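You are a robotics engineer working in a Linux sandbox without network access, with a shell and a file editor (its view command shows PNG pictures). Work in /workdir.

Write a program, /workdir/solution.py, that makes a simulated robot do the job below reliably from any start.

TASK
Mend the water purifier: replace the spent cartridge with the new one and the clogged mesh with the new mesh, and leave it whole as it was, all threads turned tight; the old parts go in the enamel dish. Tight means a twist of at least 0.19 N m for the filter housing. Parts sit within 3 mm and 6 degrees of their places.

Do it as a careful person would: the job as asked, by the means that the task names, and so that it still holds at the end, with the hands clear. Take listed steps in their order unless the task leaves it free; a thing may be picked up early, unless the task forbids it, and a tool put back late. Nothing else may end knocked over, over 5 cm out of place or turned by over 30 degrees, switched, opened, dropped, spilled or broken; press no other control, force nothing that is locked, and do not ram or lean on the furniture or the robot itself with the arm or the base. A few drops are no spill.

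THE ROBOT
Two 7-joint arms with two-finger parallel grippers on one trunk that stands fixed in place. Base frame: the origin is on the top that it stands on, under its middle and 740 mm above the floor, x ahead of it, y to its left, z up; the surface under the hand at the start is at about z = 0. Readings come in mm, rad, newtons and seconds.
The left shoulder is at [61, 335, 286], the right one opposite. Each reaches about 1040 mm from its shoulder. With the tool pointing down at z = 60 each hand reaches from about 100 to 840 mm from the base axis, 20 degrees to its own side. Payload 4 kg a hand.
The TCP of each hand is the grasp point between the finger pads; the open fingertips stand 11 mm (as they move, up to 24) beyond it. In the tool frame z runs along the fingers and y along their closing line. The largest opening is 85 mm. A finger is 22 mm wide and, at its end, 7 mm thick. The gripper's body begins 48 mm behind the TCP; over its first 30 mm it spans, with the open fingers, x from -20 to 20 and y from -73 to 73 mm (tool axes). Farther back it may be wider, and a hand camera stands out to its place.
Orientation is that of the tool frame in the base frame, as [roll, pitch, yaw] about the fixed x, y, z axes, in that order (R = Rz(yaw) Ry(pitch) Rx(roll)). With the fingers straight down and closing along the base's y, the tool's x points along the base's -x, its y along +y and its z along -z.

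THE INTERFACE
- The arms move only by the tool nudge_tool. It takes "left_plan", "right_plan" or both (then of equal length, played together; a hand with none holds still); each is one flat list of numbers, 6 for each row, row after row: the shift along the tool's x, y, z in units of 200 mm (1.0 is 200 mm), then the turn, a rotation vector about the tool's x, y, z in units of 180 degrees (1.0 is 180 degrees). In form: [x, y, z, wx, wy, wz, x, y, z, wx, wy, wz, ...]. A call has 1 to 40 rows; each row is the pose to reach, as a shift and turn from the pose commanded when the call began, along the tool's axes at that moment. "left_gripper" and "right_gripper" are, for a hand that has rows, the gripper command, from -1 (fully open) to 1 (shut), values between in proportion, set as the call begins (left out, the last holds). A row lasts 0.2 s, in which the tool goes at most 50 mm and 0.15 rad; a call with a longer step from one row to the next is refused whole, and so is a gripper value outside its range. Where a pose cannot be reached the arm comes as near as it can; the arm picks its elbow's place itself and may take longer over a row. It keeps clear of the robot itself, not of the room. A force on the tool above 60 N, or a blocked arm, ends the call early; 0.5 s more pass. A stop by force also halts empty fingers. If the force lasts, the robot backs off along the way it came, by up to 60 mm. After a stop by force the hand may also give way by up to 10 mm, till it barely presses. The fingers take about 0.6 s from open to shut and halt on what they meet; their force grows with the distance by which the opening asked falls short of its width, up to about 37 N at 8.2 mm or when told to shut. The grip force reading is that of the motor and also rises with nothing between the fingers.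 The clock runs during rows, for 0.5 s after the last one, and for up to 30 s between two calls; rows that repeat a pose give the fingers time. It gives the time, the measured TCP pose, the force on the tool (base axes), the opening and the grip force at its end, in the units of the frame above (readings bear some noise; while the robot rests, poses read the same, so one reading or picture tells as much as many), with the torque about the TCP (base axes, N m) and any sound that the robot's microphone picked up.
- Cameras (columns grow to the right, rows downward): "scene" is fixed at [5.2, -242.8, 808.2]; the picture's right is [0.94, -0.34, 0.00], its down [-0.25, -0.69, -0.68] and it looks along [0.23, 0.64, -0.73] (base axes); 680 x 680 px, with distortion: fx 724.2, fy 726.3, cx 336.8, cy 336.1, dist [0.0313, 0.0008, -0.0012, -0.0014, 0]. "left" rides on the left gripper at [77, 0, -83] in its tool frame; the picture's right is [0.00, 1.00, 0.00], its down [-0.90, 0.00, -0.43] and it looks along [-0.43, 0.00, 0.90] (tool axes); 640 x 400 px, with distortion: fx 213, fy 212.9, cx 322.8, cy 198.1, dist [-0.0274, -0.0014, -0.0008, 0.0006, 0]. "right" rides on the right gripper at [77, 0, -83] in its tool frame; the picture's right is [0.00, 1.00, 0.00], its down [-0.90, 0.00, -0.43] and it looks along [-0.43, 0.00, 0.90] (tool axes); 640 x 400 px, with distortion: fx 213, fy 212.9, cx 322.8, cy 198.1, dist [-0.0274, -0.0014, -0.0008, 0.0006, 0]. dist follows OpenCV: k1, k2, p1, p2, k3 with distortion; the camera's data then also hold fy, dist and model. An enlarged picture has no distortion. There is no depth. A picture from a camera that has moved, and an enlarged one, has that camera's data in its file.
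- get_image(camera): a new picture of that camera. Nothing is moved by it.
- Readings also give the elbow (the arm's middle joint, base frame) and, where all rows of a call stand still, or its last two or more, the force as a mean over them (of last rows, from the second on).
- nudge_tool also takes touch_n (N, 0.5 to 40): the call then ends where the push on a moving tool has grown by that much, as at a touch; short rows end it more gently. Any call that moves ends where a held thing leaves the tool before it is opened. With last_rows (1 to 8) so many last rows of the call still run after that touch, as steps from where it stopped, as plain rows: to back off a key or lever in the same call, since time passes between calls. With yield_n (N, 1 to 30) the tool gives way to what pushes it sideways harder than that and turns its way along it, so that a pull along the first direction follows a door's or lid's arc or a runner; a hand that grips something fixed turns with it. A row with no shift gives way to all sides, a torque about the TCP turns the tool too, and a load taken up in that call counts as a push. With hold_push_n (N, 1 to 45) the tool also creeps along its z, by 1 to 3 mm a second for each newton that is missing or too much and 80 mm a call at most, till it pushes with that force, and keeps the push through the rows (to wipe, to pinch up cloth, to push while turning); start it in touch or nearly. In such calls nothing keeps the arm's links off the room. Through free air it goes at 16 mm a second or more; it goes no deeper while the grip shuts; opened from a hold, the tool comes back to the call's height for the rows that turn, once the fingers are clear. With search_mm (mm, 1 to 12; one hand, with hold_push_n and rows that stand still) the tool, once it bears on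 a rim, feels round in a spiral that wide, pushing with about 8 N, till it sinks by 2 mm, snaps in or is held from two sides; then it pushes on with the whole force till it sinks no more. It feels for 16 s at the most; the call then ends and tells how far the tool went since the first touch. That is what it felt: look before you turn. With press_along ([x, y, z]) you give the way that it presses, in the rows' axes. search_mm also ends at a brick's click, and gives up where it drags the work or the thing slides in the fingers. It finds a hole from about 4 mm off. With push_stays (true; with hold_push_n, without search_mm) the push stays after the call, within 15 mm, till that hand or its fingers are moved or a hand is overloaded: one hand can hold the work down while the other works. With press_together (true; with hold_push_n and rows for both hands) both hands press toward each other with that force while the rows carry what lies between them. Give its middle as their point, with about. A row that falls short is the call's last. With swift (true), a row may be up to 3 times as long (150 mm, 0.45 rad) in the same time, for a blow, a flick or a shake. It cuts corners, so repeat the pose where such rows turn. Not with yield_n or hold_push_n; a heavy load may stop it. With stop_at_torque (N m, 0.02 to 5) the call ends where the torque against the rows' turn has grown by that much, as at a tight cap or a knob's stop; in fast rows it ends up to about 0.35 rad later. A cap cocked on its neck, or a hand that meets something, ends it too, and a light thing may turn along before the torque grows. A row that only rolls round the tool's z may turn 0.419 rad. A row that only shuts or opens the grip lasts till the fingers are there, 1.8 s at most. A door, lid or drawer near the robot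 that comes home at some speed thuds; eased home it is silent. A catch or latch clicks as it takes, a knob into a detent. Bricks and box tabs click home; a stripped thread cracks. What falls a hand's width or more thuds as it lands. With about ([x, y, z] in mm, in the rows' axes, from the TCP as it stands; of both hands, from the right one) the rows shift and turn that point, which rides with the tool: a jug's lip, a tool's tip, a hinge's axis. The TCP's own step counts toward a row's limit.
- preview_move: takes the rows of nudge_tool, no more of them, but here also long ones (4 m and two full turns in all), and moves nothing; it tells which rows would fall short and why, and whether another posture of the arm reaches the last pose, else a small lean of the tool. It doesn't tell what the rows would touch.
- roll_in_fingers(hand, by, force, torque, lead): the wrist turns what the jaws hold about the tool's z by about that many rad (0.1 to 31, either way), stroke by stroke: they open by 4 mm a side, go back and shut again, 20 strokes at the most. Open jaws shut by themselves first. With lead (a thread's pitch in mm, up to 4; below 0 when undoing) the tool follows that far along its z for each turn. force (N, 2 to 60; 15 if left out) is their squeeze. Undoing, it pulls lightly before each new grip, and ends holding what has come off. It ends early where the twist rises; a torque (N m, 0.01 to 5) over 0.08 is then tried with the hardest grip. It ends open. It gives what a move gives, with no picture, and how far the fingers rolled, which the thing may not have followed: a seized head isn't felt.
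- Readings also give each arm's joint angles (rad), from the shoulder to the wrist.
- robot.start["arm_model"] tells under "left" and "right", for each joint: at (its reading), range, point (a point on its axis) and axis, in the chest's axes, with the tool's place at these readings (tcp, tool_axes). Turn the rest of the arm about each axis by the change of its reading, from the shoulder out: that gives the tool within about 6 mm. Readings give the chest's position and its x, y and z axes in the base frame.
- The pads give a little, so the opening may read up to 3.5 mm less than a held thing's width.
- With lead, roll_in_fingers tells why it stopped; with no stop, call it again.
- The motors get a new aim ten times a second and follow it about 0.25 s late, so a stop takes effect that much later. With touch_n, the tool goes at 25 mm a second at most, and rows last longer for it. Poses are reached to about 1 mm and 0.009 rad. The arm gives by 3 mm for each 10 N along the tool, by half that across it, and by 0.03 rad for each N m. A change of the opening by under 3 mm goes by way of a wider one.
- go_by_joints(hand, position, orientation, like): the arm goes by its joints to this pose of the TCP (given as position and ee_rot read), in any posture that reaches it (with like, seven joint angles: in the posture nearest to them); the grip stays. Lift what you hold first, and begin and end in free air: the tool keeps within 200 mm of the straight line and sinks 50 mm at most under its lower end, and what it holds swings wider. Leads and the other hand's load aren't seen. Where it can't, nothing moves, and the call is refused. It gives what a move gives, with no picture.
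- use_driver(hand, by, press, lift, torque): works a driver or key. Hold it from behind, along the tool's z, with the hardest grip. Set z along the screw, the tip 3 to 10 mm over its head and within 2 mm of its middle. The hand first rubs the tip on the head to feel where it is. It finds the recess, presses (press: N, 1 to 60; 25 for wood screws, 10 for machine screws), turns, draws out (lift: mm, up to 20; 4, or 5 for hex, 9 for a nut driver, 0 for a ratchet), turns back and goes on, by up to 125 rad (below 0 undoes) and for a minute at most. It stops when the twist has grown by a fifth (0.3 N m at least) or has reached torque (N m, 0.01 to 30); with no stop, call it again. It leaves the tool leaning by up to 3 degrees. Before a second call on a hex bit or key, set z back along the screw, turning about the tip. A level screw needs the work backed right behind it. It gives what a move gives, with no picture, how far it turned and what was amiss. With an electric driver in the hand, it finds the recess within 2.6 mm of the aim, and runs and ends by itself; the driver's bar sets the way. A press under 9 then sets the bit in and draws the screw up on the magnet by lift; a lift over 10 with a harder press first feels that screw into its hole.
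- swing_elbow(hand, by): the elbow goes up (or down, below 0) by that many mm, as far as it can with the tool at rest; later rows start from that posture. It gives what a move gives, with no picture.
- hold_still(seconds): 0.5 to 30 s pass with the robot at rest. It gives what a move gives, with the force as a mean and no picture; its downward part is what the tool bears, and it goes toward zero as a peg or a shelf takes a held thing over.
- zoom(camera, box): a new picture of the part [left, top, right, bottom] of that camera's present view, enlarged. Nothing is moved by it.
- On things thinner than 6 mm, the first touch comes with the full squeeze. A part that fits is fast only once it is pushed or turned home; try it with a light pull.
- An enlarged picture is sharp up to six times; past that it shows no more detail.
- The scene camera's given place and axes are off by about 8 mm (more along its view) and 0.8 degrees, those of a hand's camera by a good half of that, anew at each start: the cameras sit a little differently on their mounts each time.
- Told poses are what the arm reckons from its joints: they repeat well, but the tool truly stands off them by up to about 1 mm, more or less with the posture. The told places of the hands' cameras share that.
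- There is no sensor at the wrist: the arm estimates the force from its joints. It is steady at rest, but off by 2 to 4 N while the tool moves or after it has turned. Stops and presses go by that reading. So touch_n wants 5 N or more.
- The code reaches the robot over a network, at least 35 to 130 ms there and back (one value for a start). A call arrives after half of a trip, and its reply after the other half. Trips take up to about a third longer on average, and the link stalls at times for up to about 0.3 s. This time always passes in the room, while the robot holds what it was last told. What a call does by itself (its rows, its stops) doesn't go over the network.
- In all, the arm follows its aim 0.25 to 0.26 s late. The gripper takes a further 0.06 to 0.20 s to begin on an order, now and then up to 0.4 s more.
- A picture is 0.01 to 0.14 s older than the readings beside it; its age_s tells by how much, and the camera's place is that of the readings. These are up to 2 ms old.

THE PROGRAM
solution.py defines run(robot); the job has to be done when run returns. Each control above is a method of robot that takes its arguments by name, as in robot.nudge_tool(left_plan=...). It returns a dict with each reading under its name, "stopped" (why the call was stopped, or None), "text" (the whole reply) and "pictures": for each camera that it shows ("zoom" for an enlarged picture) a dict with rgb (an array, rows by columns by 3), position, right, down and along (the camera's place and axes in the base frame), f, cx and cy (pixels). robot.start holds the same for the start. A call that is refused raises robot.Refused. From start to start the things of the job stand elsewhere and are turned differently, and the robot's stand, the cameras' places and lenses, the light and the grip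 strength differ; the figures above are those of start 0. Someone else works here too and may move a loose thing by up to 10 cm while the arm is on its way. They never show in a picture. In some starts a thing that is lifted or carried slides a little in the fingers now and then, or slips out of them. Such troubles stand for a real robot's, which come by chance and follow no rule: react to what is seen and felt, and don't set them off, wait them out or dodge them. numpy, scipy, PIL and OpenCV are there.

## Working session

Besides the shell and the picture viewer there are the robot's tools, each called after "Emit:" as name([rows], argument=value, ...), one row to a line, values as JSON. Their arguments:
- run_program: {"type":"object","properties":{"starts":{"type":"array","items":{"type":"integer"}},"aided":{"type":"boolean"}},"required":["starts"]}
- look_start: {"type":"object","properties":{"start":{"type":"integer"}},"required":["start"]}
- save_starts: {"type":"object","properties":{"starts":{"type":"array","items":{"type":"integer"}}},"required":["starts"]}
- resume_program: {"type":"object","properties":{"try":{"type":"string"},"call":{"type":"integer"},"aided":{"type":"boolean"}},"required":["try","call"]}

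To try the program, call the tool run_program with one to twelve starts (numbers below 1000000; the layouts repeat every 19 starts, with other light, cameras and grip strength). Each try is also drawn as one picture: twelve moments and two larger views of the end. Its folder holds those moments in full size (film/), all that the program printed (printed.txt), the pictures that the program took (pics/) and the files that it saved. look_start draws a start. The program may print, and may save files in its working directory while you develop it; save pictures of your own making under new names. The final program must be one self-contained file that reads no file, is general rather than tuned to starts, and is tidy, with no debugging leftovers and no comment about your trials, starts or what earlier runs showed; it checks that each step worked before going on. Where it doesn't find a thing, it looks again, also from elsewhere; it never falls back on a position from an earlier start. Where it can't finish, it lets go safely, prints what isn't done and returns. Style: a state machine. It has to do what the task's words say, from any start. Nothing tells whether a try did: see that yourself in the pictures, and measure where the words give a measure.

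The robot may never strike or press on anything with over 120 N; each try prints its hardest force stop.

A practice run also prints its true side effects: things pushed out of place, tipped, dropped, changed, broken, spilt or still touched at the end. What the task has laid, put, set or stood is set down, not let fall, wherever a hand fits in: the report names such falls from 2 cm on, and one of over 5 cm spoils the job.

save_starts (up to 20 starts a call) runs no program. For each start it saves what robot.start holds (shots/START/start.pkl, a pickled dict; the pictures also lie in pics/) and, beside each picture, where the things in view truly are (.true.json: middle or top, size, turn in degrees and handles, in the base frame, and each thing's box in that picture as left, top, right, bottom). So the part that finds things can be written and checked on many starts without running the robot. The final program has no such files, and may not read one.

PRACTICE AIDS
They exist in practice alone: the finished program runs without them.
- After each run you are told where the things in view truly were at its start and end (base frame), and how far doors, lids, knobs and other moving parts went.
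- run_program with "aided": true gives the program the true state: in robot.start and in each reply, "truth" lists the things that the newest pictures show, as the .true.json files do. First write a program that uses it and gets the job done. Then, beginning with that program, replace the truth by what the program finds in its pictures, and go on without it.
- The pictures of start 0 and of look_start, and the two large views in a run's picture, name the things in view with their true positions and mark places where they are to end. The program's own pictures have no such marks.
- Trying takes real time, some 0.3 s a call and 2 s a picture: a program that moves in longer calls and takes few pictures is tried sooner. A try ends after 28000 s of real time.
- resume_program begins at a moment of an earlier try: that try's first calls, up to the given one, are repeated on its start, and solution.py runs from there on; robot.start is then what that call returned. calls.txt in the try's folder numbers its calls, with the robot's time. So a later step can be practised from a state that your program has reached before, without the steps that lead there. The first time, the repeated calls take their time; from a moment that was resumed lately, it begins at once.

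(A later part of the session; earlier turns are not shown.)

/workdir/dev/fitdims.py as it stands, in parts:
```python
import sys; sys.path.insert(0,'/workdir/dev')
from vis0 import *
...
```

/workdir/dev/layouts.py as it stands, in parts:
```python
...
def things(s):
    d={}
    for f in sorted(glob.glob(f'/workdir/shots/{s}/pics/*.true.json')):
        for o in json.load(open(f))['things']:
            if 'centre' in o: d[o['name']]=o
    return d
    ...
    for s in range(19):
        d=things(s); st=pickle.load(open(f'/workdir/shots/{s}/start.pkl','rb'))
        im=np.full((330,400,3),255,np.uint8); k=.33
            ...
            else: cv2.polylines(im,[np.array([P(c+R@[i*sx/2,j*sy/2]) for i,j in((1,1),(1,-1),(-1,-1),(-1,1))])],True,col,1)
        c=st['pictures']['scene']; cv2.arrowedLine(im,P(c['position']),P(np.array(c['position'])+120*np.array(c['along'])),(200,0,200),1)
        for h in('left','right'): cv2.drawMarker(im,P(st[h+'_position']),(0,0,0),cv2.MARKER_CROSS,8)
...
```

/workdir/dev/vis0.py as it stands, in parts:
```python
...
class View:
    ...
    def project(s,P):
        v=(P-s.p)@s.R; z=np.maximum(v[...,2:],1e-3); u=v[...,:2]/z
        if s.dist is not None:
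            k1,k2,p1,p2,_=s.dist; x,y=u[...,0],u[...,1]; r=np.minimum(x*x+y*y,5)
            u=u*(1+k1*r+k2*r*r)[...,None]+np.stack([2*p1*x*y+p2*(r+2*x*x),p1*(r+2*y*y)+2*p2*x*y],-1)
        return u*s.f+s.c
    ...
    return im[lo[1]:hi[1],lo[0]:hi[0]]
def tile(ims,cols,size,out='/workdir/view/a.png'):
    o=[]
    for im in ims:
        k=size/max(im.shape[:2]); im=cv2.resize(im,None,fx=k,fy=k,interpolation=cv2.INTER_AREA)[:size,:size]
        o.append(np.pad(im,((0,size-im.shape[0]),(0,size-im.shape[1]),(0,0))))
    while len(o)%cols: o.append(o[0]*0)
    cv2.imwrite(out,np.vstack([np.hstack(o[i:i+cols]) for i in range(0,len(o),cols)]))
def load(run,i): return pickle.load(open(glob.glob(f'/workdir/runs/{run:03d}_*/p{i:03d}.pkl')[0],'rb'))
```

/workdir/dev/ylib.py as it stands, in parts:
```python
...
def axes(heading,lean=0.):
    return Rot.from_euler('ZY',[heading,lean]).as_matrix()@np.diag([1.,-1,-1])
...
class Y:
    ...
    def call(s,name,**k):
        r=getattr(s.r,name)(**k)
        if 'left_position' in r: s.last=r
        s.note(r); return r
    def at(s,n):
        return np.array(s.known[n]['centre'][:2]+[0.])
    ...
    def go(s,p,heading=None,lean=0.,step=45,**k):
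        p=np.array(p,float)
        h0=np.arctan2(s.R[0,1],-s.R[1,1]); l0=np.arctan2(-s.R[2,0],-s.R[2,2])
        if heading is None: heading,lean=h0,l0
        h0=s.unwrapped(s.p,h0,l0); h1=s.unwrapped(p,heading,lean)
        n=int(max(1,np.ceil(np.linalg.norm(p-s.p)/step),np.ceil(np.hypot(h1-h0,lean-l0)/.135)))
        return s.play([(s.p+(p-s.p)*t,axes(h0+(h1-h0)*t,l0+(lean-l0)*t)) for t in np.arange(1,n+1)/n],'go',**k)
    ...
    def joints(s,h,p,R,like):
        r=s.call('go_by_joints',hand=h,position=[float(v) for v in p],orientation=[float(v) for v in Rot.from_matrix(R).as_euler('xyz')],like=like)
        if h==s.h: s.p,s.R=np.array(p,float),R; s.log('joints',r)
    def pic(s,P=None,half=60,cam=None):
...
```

View /workdir/view/layouts.png

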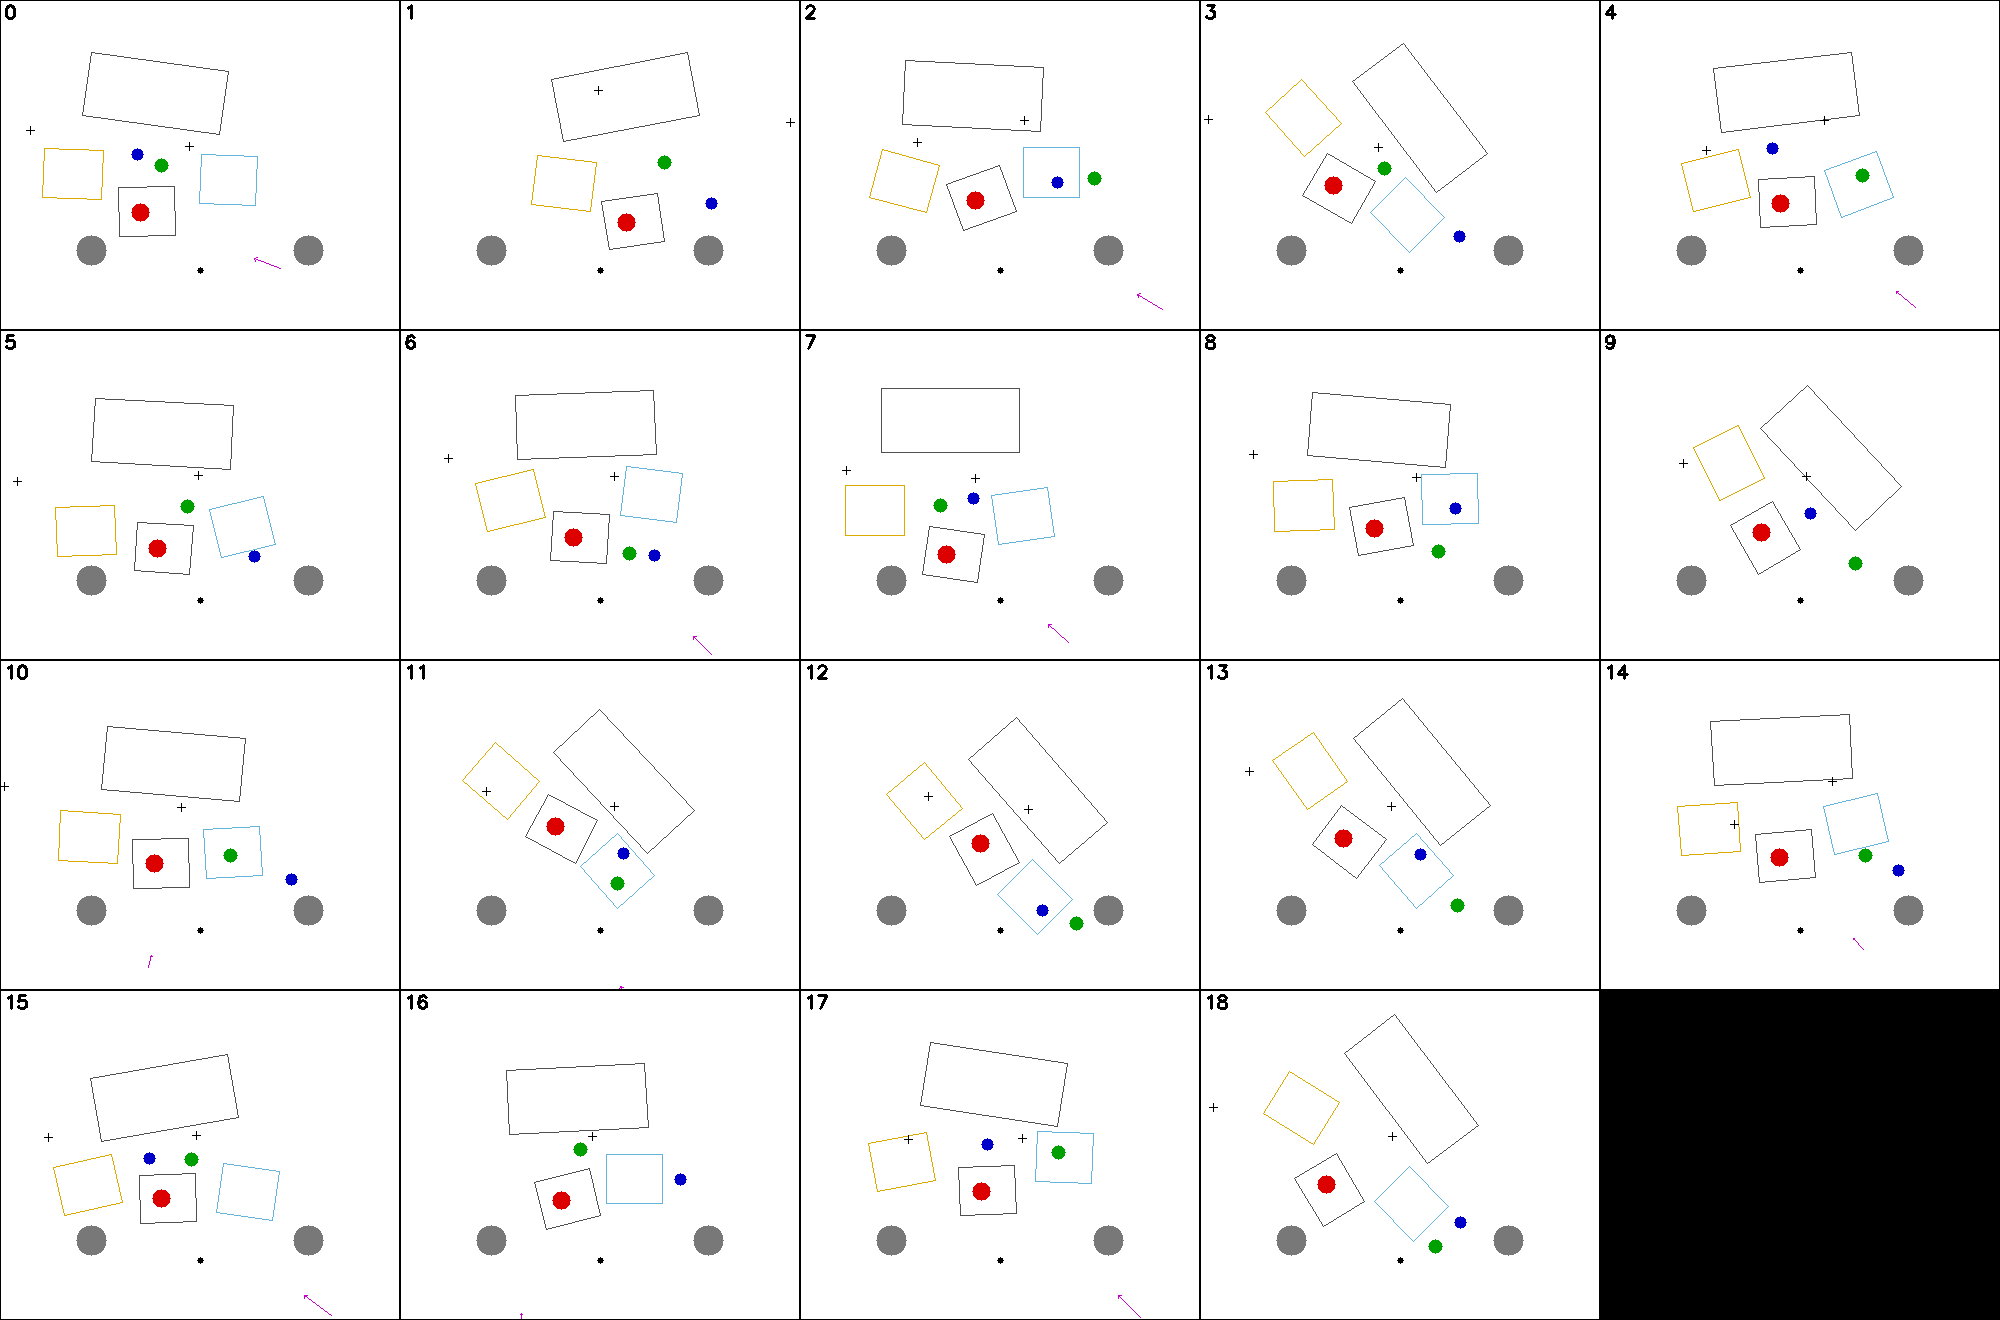

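View /workdir/view/scenes0.png

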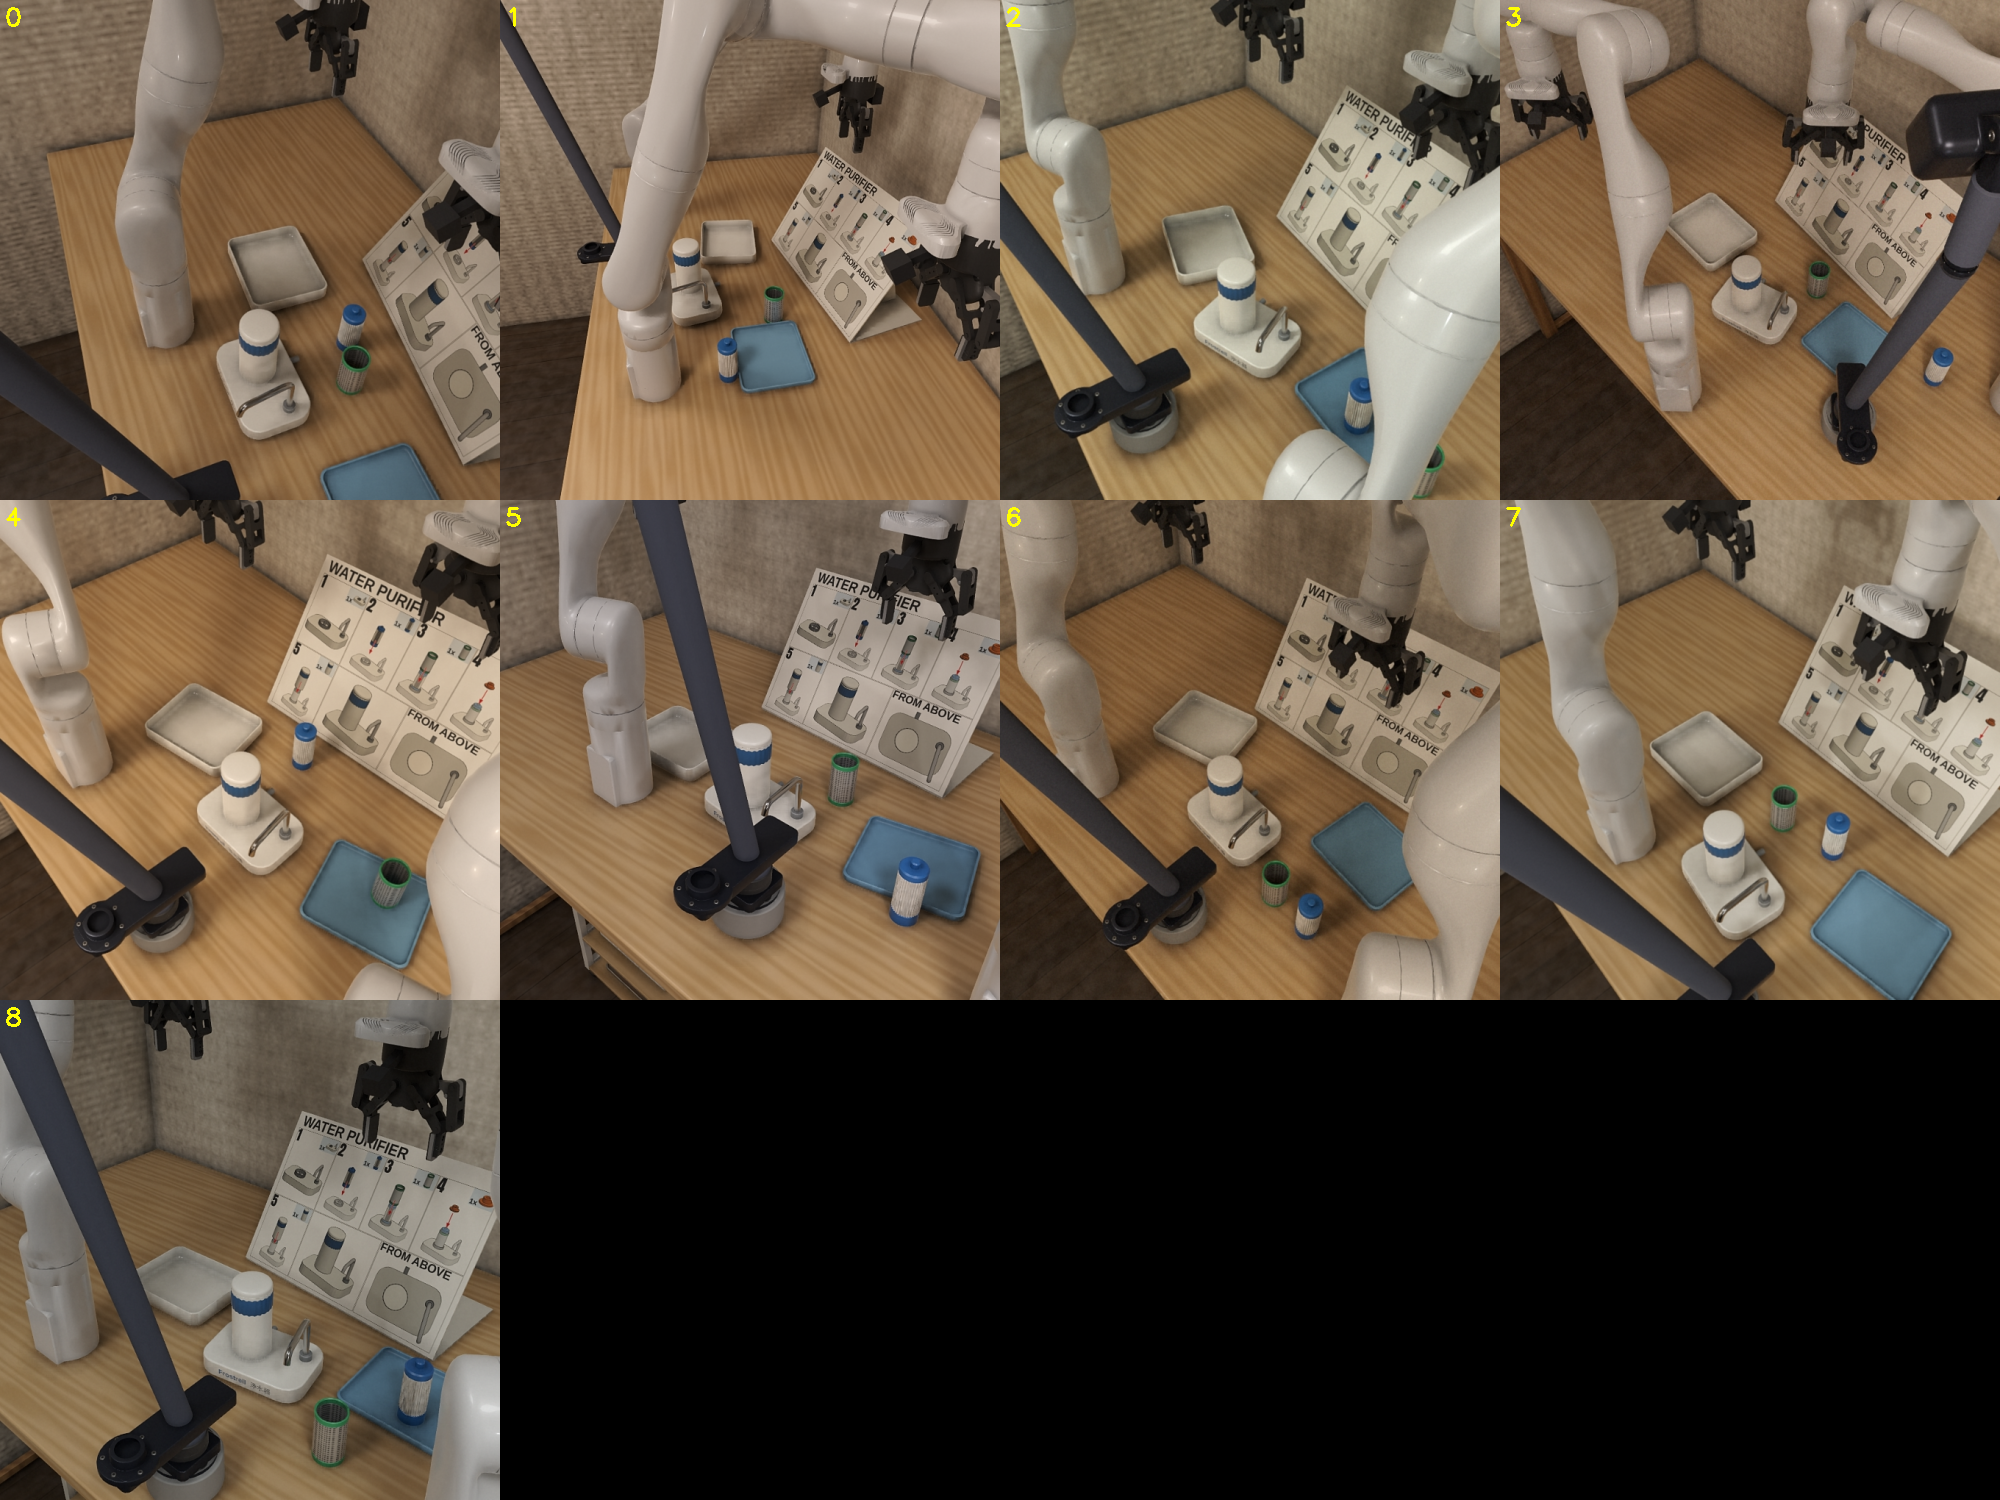

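View /workdir/view/scenes1.png

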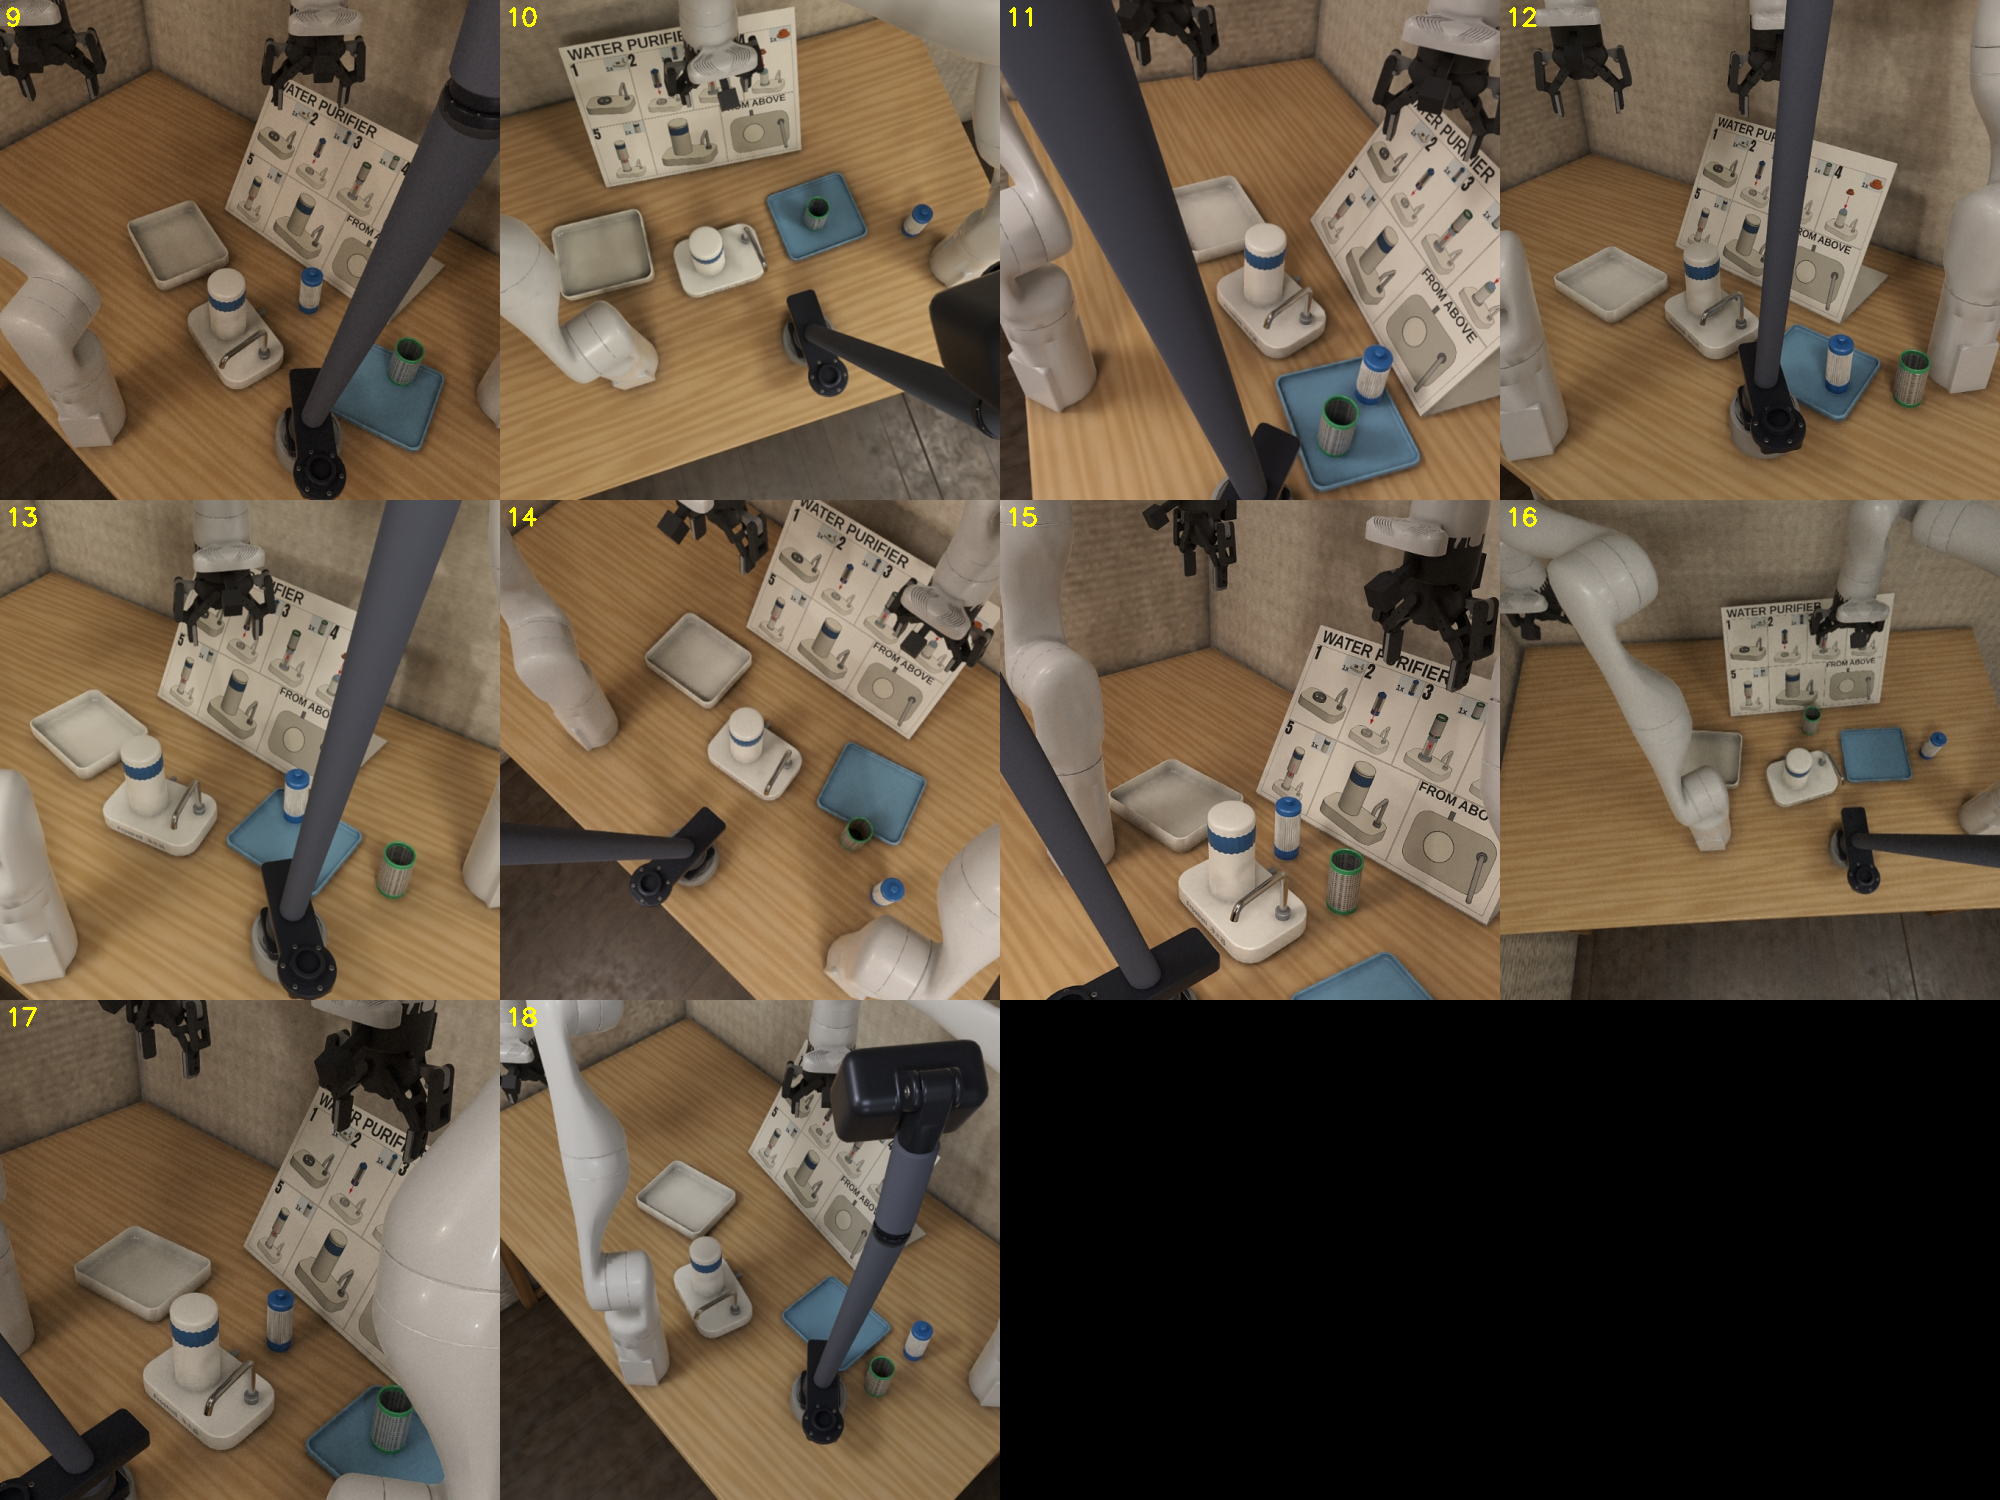

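```bash
cd /workdir && cat > dev/ortho.py <<'E'
import sys; sys.path.insert(0,'/workdir/dev')
from vis0 import *
ims=[]
xs=np.arange(1000,-400,-4.); ys=np.arange(1100,-900,-4.)
G=np.stack([*np.meshgrid(xs,ys,indexing='ij'),np.zeros((len(xs),len(ys)))],-1)
for s in (1,2,11,12,14,10,4,17,3,9,13,16):
    st=pickle.load(open(f'/workdir/shots/{s}/start.pkl','rb')); im=np.zeros(G.shape,np.uint8)
    for c in('left','right','scene'):
        v=View(st['pictures'][c]); m=v.project(G).astype(np.float32); o=cv2.remap(v.rgb,m,None,cv2.INTER_LINEAR); ok=(o.sum(-1)>0)&(((G-v.p)@v.R)[...,2]>50); im[ok]=o[ok]
    im=im[:,:,::-1].copy()
    for x in range(-200,1000,200): cv2.line(im,(0,(1000-x)//4),(500,(1000-x)//4),(0,255,255) if x==0 else (0,160,0),1)
    for y in range(-800,1100,200): cv2.line(im,((1100-y)//4,0),((1100-y)//4,500),(0,255,255) if y==0 else (0,160,0),1)
    cv2.putText(im,str(s),(4,18),0,.6,(255,255,255),2); ims.append(im)
cv2.imwrite('view/a.png',np.vstack([np.hstack(ims[i:i+4]) for i in range(0,12,4)]))
st=pickle.load(open(f'/workdir/shots/0/start.pkl','rb')); print(st['arm_model']['right']); print([k for k in st])
import json
from layouts import things
for n,o in things(0).items(): print(o)
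E
python3 dev/ortho.py
```

```text
{'at': [0.87074, 0.40422, 0.03002, 1.18403, -0.01169, 1.55352, 2.29808], 'range': [[-3.05433, 3.05433], [-2.19911, 2.19911], [-3.05433, 3.05433], [0.03491, 2.53073], [-3.05433, 3.05433], [-2.04204, 2.04204], [-3.05433, 3.05433]], 'point': [[60.0, -330.0, -128.3], [64.1, -333.5, 0.0], [122.3, -274.3, 193.5], [170.8, -206.8, 386.8], [304.7, -46.9, 383.2], [375.0, 32.3, 381.3], [374.9, 32.4, 213.9]], 'axis': [[0.0, 0.0, 1.0], [-0.7648, 0.6442, 0.0], [-0.2533, -0.3008, -0.9194], [-0.7467, 0.665, -0.0118], [-0.6651, -0.7465, 0.0172], [-0.7466, 0.6652, -0.0002], [-0.0002, 0.0001, 1.0]], 'slides': [False, False, False, False, False, False, False], 'tcp': [374.9, 32.3, 71.8], 'tool_axes': [[-1.0, 0.0006, -0.0002], [0.0006, 1.0, -0.0001], [0.0002, -0.0001, -1.0]]}
['stopped', 'text', 't', 'left_position', 'left_ee_rot', 'left_wrist_force', 'left_wrist_torque', 'left_grip_width', 'left_gripper_force', 'left_joint angles', 'left_elbow', 'right_position', 'right_ee_rot', 'right_wrist_force', 'right_wrist_torque', 'right_grip_width', 'right_gripper_force', 'right_joint angles', 'right_elbow', 'chest position', 'chest axes', 'pictures', 'arm_model']
{'name': 'purifier foot', 'centre': [177.0, 160.0, 56.0], 'size': [170.0, 147.0, 112.0], 'yaw': -89.0, 'tilt': 0, 'foot_top_z': [0.0, 112.0], 'box': [294, 461, 422, 598]}
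{'name': 'cartridge', 'centre': [349.0, 188.0, 51.0], 'size': [38.0, 38.0, 101.0], 'yaw': -157.0, 'tilt': 0, 'foot_top_z': [0.0, 101.0], 'box': [457, 413, 498, 478]}
{'name': 'mesh', 'centre': [316.0, 118.0, 40.0], 'size': [44.0, 44.0, 80.0], 'yaw': -151.0, 'tilt': 0, 'foot_top_z': [0.0, 80.0], 'box': [457, 470, 504, 537]}
{'name': 'filter housing', 'centre': [175.0, 180.0, 92.0], 'size': [60.0, 60.0, 124.0], 'yaw': -89.0, 'tilt': 0, 'foot_top_z': [30.0, 154.0], 'box': [325, 420, 381, 523]}
{'name': 'water purifier leaflet', 'centre': [535.0, 134.0, 133.0], 'size': [420.0, 193.0, 265.0], 'yaw': -98.0, 'tilt': 0, 'foot_top_z': [0.0, 265.0], 'box': [493, 231, 684, 634]}
{'name': 'enamel dish', 'centre': [291.0, 385.0, 15.0], 'size': [180.0, 150.0, 30.0], 'yaw': -92.0, 'tilt': 0, 'foot_top_z': [0.0, 30.0], 'box': [310, 307, 445, 424]}
{'name': 'blue tray', 'centre': [273.0, -86.0, 6.0], 'size': [170.0, 150.0, 12.0], 'yaw': -92.0, 'tilt': 0, 'foot_top_z': [0.0, 12.0], 'box': [435, 602, 601, 684]}
```

View /workdir/view/a.png

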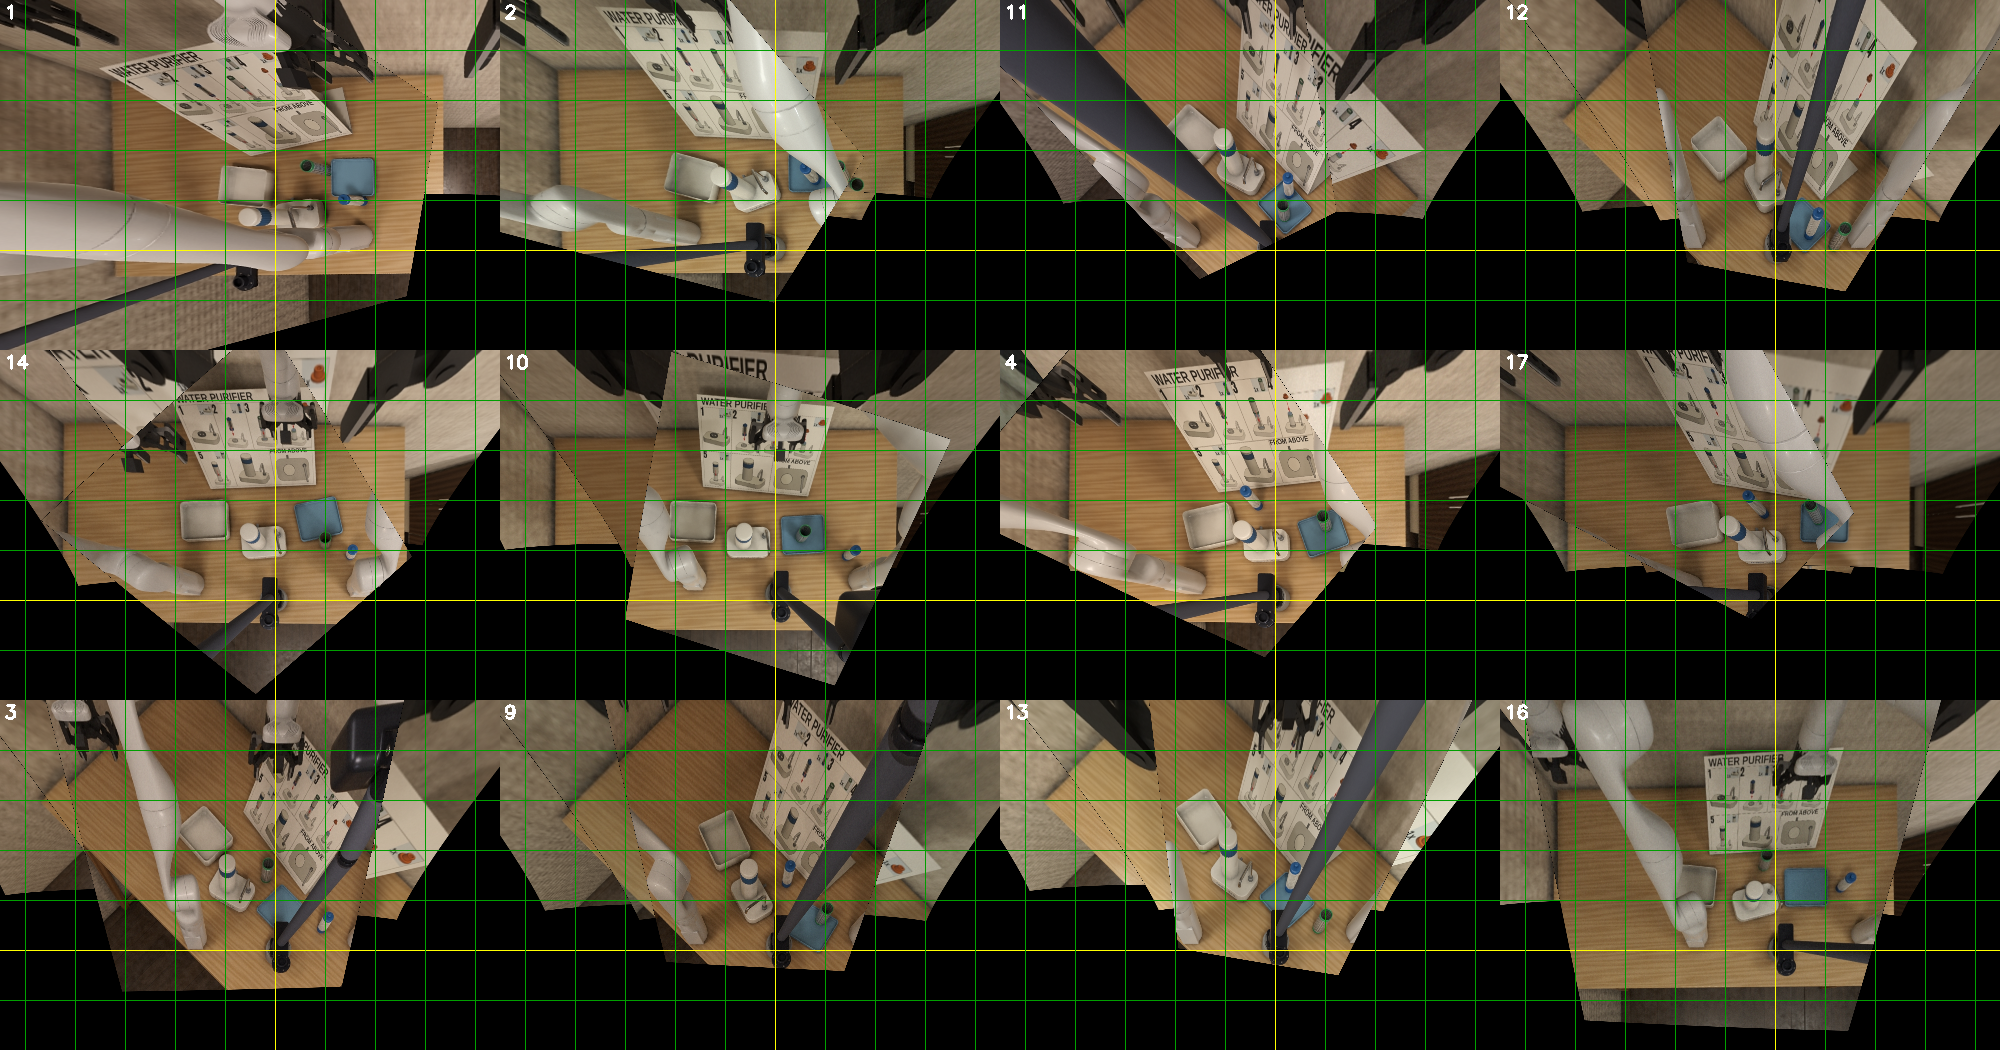

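```bash
cd /workdir
cat > solution.py <<'E'
import sys; sys.path.insert(0,'/workdir/dev')
from ylib import *
import time
def run(robot):
  try:
    print(time.ctime())
    x=Y(robot); x.quiet=True
    n=4
    up={h:430-robot.start[h+'_position'][2] for h in('left','right')}
    x.call('nudge_tool',**{h+'_plan':[float(v) for i in range(1,n+1) for v in (0,0,-up[h]/200*i/n,0,0,0)] for h in up})
    x.joints('left',[320,340,690],axes(0,-.7),[0,-.3,0,1.0,0,1.7,0])
    print(x.last['left_joint angles'],x.last['left_elbow'],x.last['t'],x.last['stopped'])
    x.joints('right',[280,-120,400],axes(.8),[.8,0,0,1.6,0,1.5,0])
    x.pic(cam='scene'); x.pic(cam='left')
    for p,h in (((280,-120),.8),((220,-260),-1.2),((300,170),-1.2),((330,150),.5),((230,80),3.3),((230,-160),2.9)):
        x.go([*p,350],h); x.pic()
    H=x.at('filter housing'); az=np.arctan2(*(H-x.base)[1::-1])
    for turn,z,off,lean in ((2.3,215,0,0),(.75,215,-55,0),(-.8,215,0,0),(-2.35,215,-55,0),(-2.35,290,30,0),(-.8,290,-60,0),(0,215,-10,-.4),(.75,190,0,0)):
        h=az+turn
        x.go(H+[off*np.cos(h),off*np.sin(h),z],h,lean); x.pic(H+[0,0,120],55)
    print(x.last['t'],x.last['right_joint angles'],time.ctime())
  finally: print(' '*3000)
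E
```

```text
(no output)
```

Emit:
run_program(starts=[0,1,3,11], aided=true)

```text
start 0: the program ran to its end; ended at 54 s after 33 calls; force stops 0; side effects: none; picture: runs/014_start0/film.png
truly, at the start (base frame, mm): purifier foot middle [177.0, 160.0, 56.0], turned -89.0 degrees; cartridge middle [349.0, 188.0, 51.0], turned -157.0 degrees; mesh middle [316.0, 118.0, 40.0], turned -151.0 degrees; filter housing middle [175.0, 180.0, 92.0], turned -89.0 degrees; enamel dish top [291.0, 385.0, 4.0], turned -92.0 degrees; water purifier leaflet middle [535.0, 134.0, 133.0], turned -98.0 degrees; enamel dish middle [291.0, 385.0, 15.0], turned -92.0 degrees; blue tray middle [273.0, -86.0, 6.0], turned -92.0 degrees
truly, at the end (base frame, mm): purifier foot middle [177.0, 160.0, 56.0], turned -89.0 degrees; cartridge middle [349.0, 188.0, 51.0], turned -157.0 degrees; mesh middle [316.0, 118.0, 40.0], turned -151.0 degrees; filter housing middle [175.0, 180.0, 92.0], turned -89.0 degrees; enamel dish top [291.0, 385.0, 4.0], turned -92.0 degrees; enamel dish middle [291.0, 385.0, 15.0], turned -92.0 degrees; blue tray middle [273.0, -86.0, 6.0], turned -92.0 degrees; water purifier leaflet middle [535.0, 134.0, 133.0], turned -98.0 degrees

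start 1: the program ran to its end; ended at 54 s after 33 calls; force stops 0; side effects: none; picture: runs/014_start1/film.png
truly, at the start (base frame, mm): purifier foot middle [147.0, -101.0, 56.0], turned -81.0 degrees; cartridge middle [201.0, -339.0, 51.0], turned -126.0 degrees; mesh middle [326.0, -196.0, 40.0], turned -87.0 degrees; filter housing middle [143.0, -81.0, 92.0], turned -81.0 degrees; enamel dish top [262.0, 110.0, 4.0], turned -97.0 degrees; water purifier leaflet middle [524.0, -77.0, 133.0], turned -79.0 degrees; enamel dish middle [262.0, 110.0, 15.0], turned -97.0 degrees
truly, at the end (base frame, mm): purifier foot middle [147.0, -101.0, 56.0], turned -81.0 degrees; cartridge middle [201.0, -339.0, 51.0], turned -126.0 degrees; mesh middle [326.0, -196.0, 40.0], turned -87.0 degrees; filter housing middle [143.0, -81.0, 92.0], turned -81.0 degrees; enamel dish top [262.0, 110.0, 4.0], turned -97.0 degrees; enamel dish middle [262.0, 110.0, 15.0], turned -97.0 degrees; blue tray middle [295.0, -305.0, 6.0], turned -90.0 degrees; water purifier leaflet middle [524.0, -77.0, 133.0], turned -79.0 degrees

start 3: the program ran to its end; ended at 57 s after 33 calls; force stops 0; side effects: none; picture: runs/014_start3/film.png
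truly, at the start (base frame, mm): purifier foot middle [248.0, 184.0, 56.0], turned -120.0 degrees; cartridge middle [102.0, -180.0, 51.0], turned 10.0 degrees; mesh middle [308.0, 47.0, 40.0], turned 33.0 degrees; filter housing middle [257.0, 202.0, 92.0], turned -120.0 degrees; enamel dish top [460.0, 293.0, 4.0], turned -138.0 degrees; water purifier leaflet middle [462.0, -61.0, 133.0], turned -143.0 degrees; blue tray middle [167.0, -23.0, 6.0], turned -135.0 degrees; enamel dish middle [460.0, 293.0, 15.0], turned -138.0 degrees
truly, at the end (base frame, mm): purifier foot middle [248.0, 184.0, 56.0], turned -120.0 degrees; cartridge middle [102.0, -180.0, 51.0], turned 10.0 degrees; mesh middle [308.0, 47.0, 40.0], turned 33.0 degrees; filter housing middle [257.0, 202.0, 92.0], turned -120.0 degrees; enamel dish top [460.0, 293.0, 4.0], turned -138.0 degrees; enamel dish middle [460.0, 293.0, 15.0], turned -138.0 degrees; blue tray middle [167.0, -23.0, 6.0], turned -135.0 degrees; water purifier leaflet middle [462.0, -61.0, 133.0], turned -143.0 degrees

start 11: the program ran to its end; ended at 58 s after 33 calls; force stops 0; side effects: none; picture: runs/014_start11/film.png
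truly, at the start (base frame, mm): purifier foot middle [307.0, 116.0, 56.0], turned -118.0 degrees; cartridge middle [232.0, -70.0, 55.0], turned -71.0 degrees; mesh middle [142.0, -52.0, 44.0], turned 137.0 degrees; filter housing middle [315.0, 135.0, 92.0], turned -118.0 degrees; enamel dish top [452.0, 299.0, 4.0], turned -131.0 degrees; water purifier leaflet middle [450.0, -72.0, 133.0], turned -137.0 degrees; enamel dish middle [452.0, 299.0, 15.0], turned -131.0 degrees; blue tray middle [179.0, -53.0, 6.0], turned -138.0 degrees
truly, at the end (base frame, mm): purifier foot middle [307.0, 116.0, 56.0], turned -118.0 degrees; cartridge middle [232.0, -70.0, 55.0], turned -71.0 degrees; mesh middle [142.0, -52.0, 44.0], turned 137.0 degrees; filter housing middle [315.0, 135.0, 92.0], turned -118.0 degrees; enamel dish top [452.0, 299.0, 4.0], turned -131.0 degrees; water purifier leaflet middle [450.0, -72.0, 133.0], turned -137.0 degrees; enamel dish middle [452.0, 299.0, 15.0], turned -131.0 degrees; blue tray middle [179.0, -53.0, 6.0], turned -138.0 degrees
```

```bash
cd /workdir; for d in $(ls -d runs/* | tail -4); do echo $d; sed 's/ *$//' $d/printed.txt; done
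```

```text
runs/014_start0
Tue Dec 22 22:11:40 2026
[0.016, -0.333, 0.044, 1.016, -0.003, 1.763, 0.031] [-77.1, 337.9, 684.1] 9.2 None
53.6 [0.853, 0.798, -0.953, 1.386, 0.649, 1.285, 0.26] Tue Dec 22 22:12:36 2026

runs/014_start1
Tue Dec 22 22:11:39 2026
[-0.028, -0.335, 0.035, 1.019, -0.028, 1.759, 0.051] [-78.0, 331.9, 683.0] 9.6 None
54.1 [1.239, 0.063, -0.007, 2.225, 0.005, 0.855, 0.749] Tue Dec 22 22:12:34 2026

runs/014_start11
Tue Dec 22 22:11:41 2026
[-0.005, -0.337, 0.044, 1.023, -0.023, 1.754, 0.044] [-79.0, 335.0, 683.0] 9.3 None
go 36.1 [226.8,-128.9,351.1] e [0.0,0.0,0.0] [3,-17,64] F [0.4,-0.3,0.6] Tz 0.01 w 85.1 el 637  {'stopped': 'stopped in row 6: the arm was blocked (upper arm on something outside); the commanded pose is now the measured one', 'the right upper arm leant on something, up to 57 N': '', 'stops so far': 1}
57.7 [0.602, 0.824, -0.988, 1.36, 0.695, 1.318, 0.264] Tue Dec 22 22:12:34 2026

runs/014_start3
Tue Dec 22 22:11:42 2026
[0.023, -0.339, 0.051, 1.023, -0.009, 1.754, 0.026] [-79.1, 338.1, 682.8] 9.1 None
go 35.4 [228.0,-126.2,351.3] e [0.0,0.0,0.0] [2,-17,66] F [1.7,0.9,0.6] Tz -0.12 w 85.2 el 637  {'stopped': 'stopped in row 6: the arm was blocked; the commanded pose is now the measured one', 'the right upper arm leant on something, up to 44 N': '', 'stops so far': 1}
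56.9 [0.805, 0.901, -1.012, 1.218, 0.754, 1.395, 0.288] Tue Dec 22 22:12:39 2026
```

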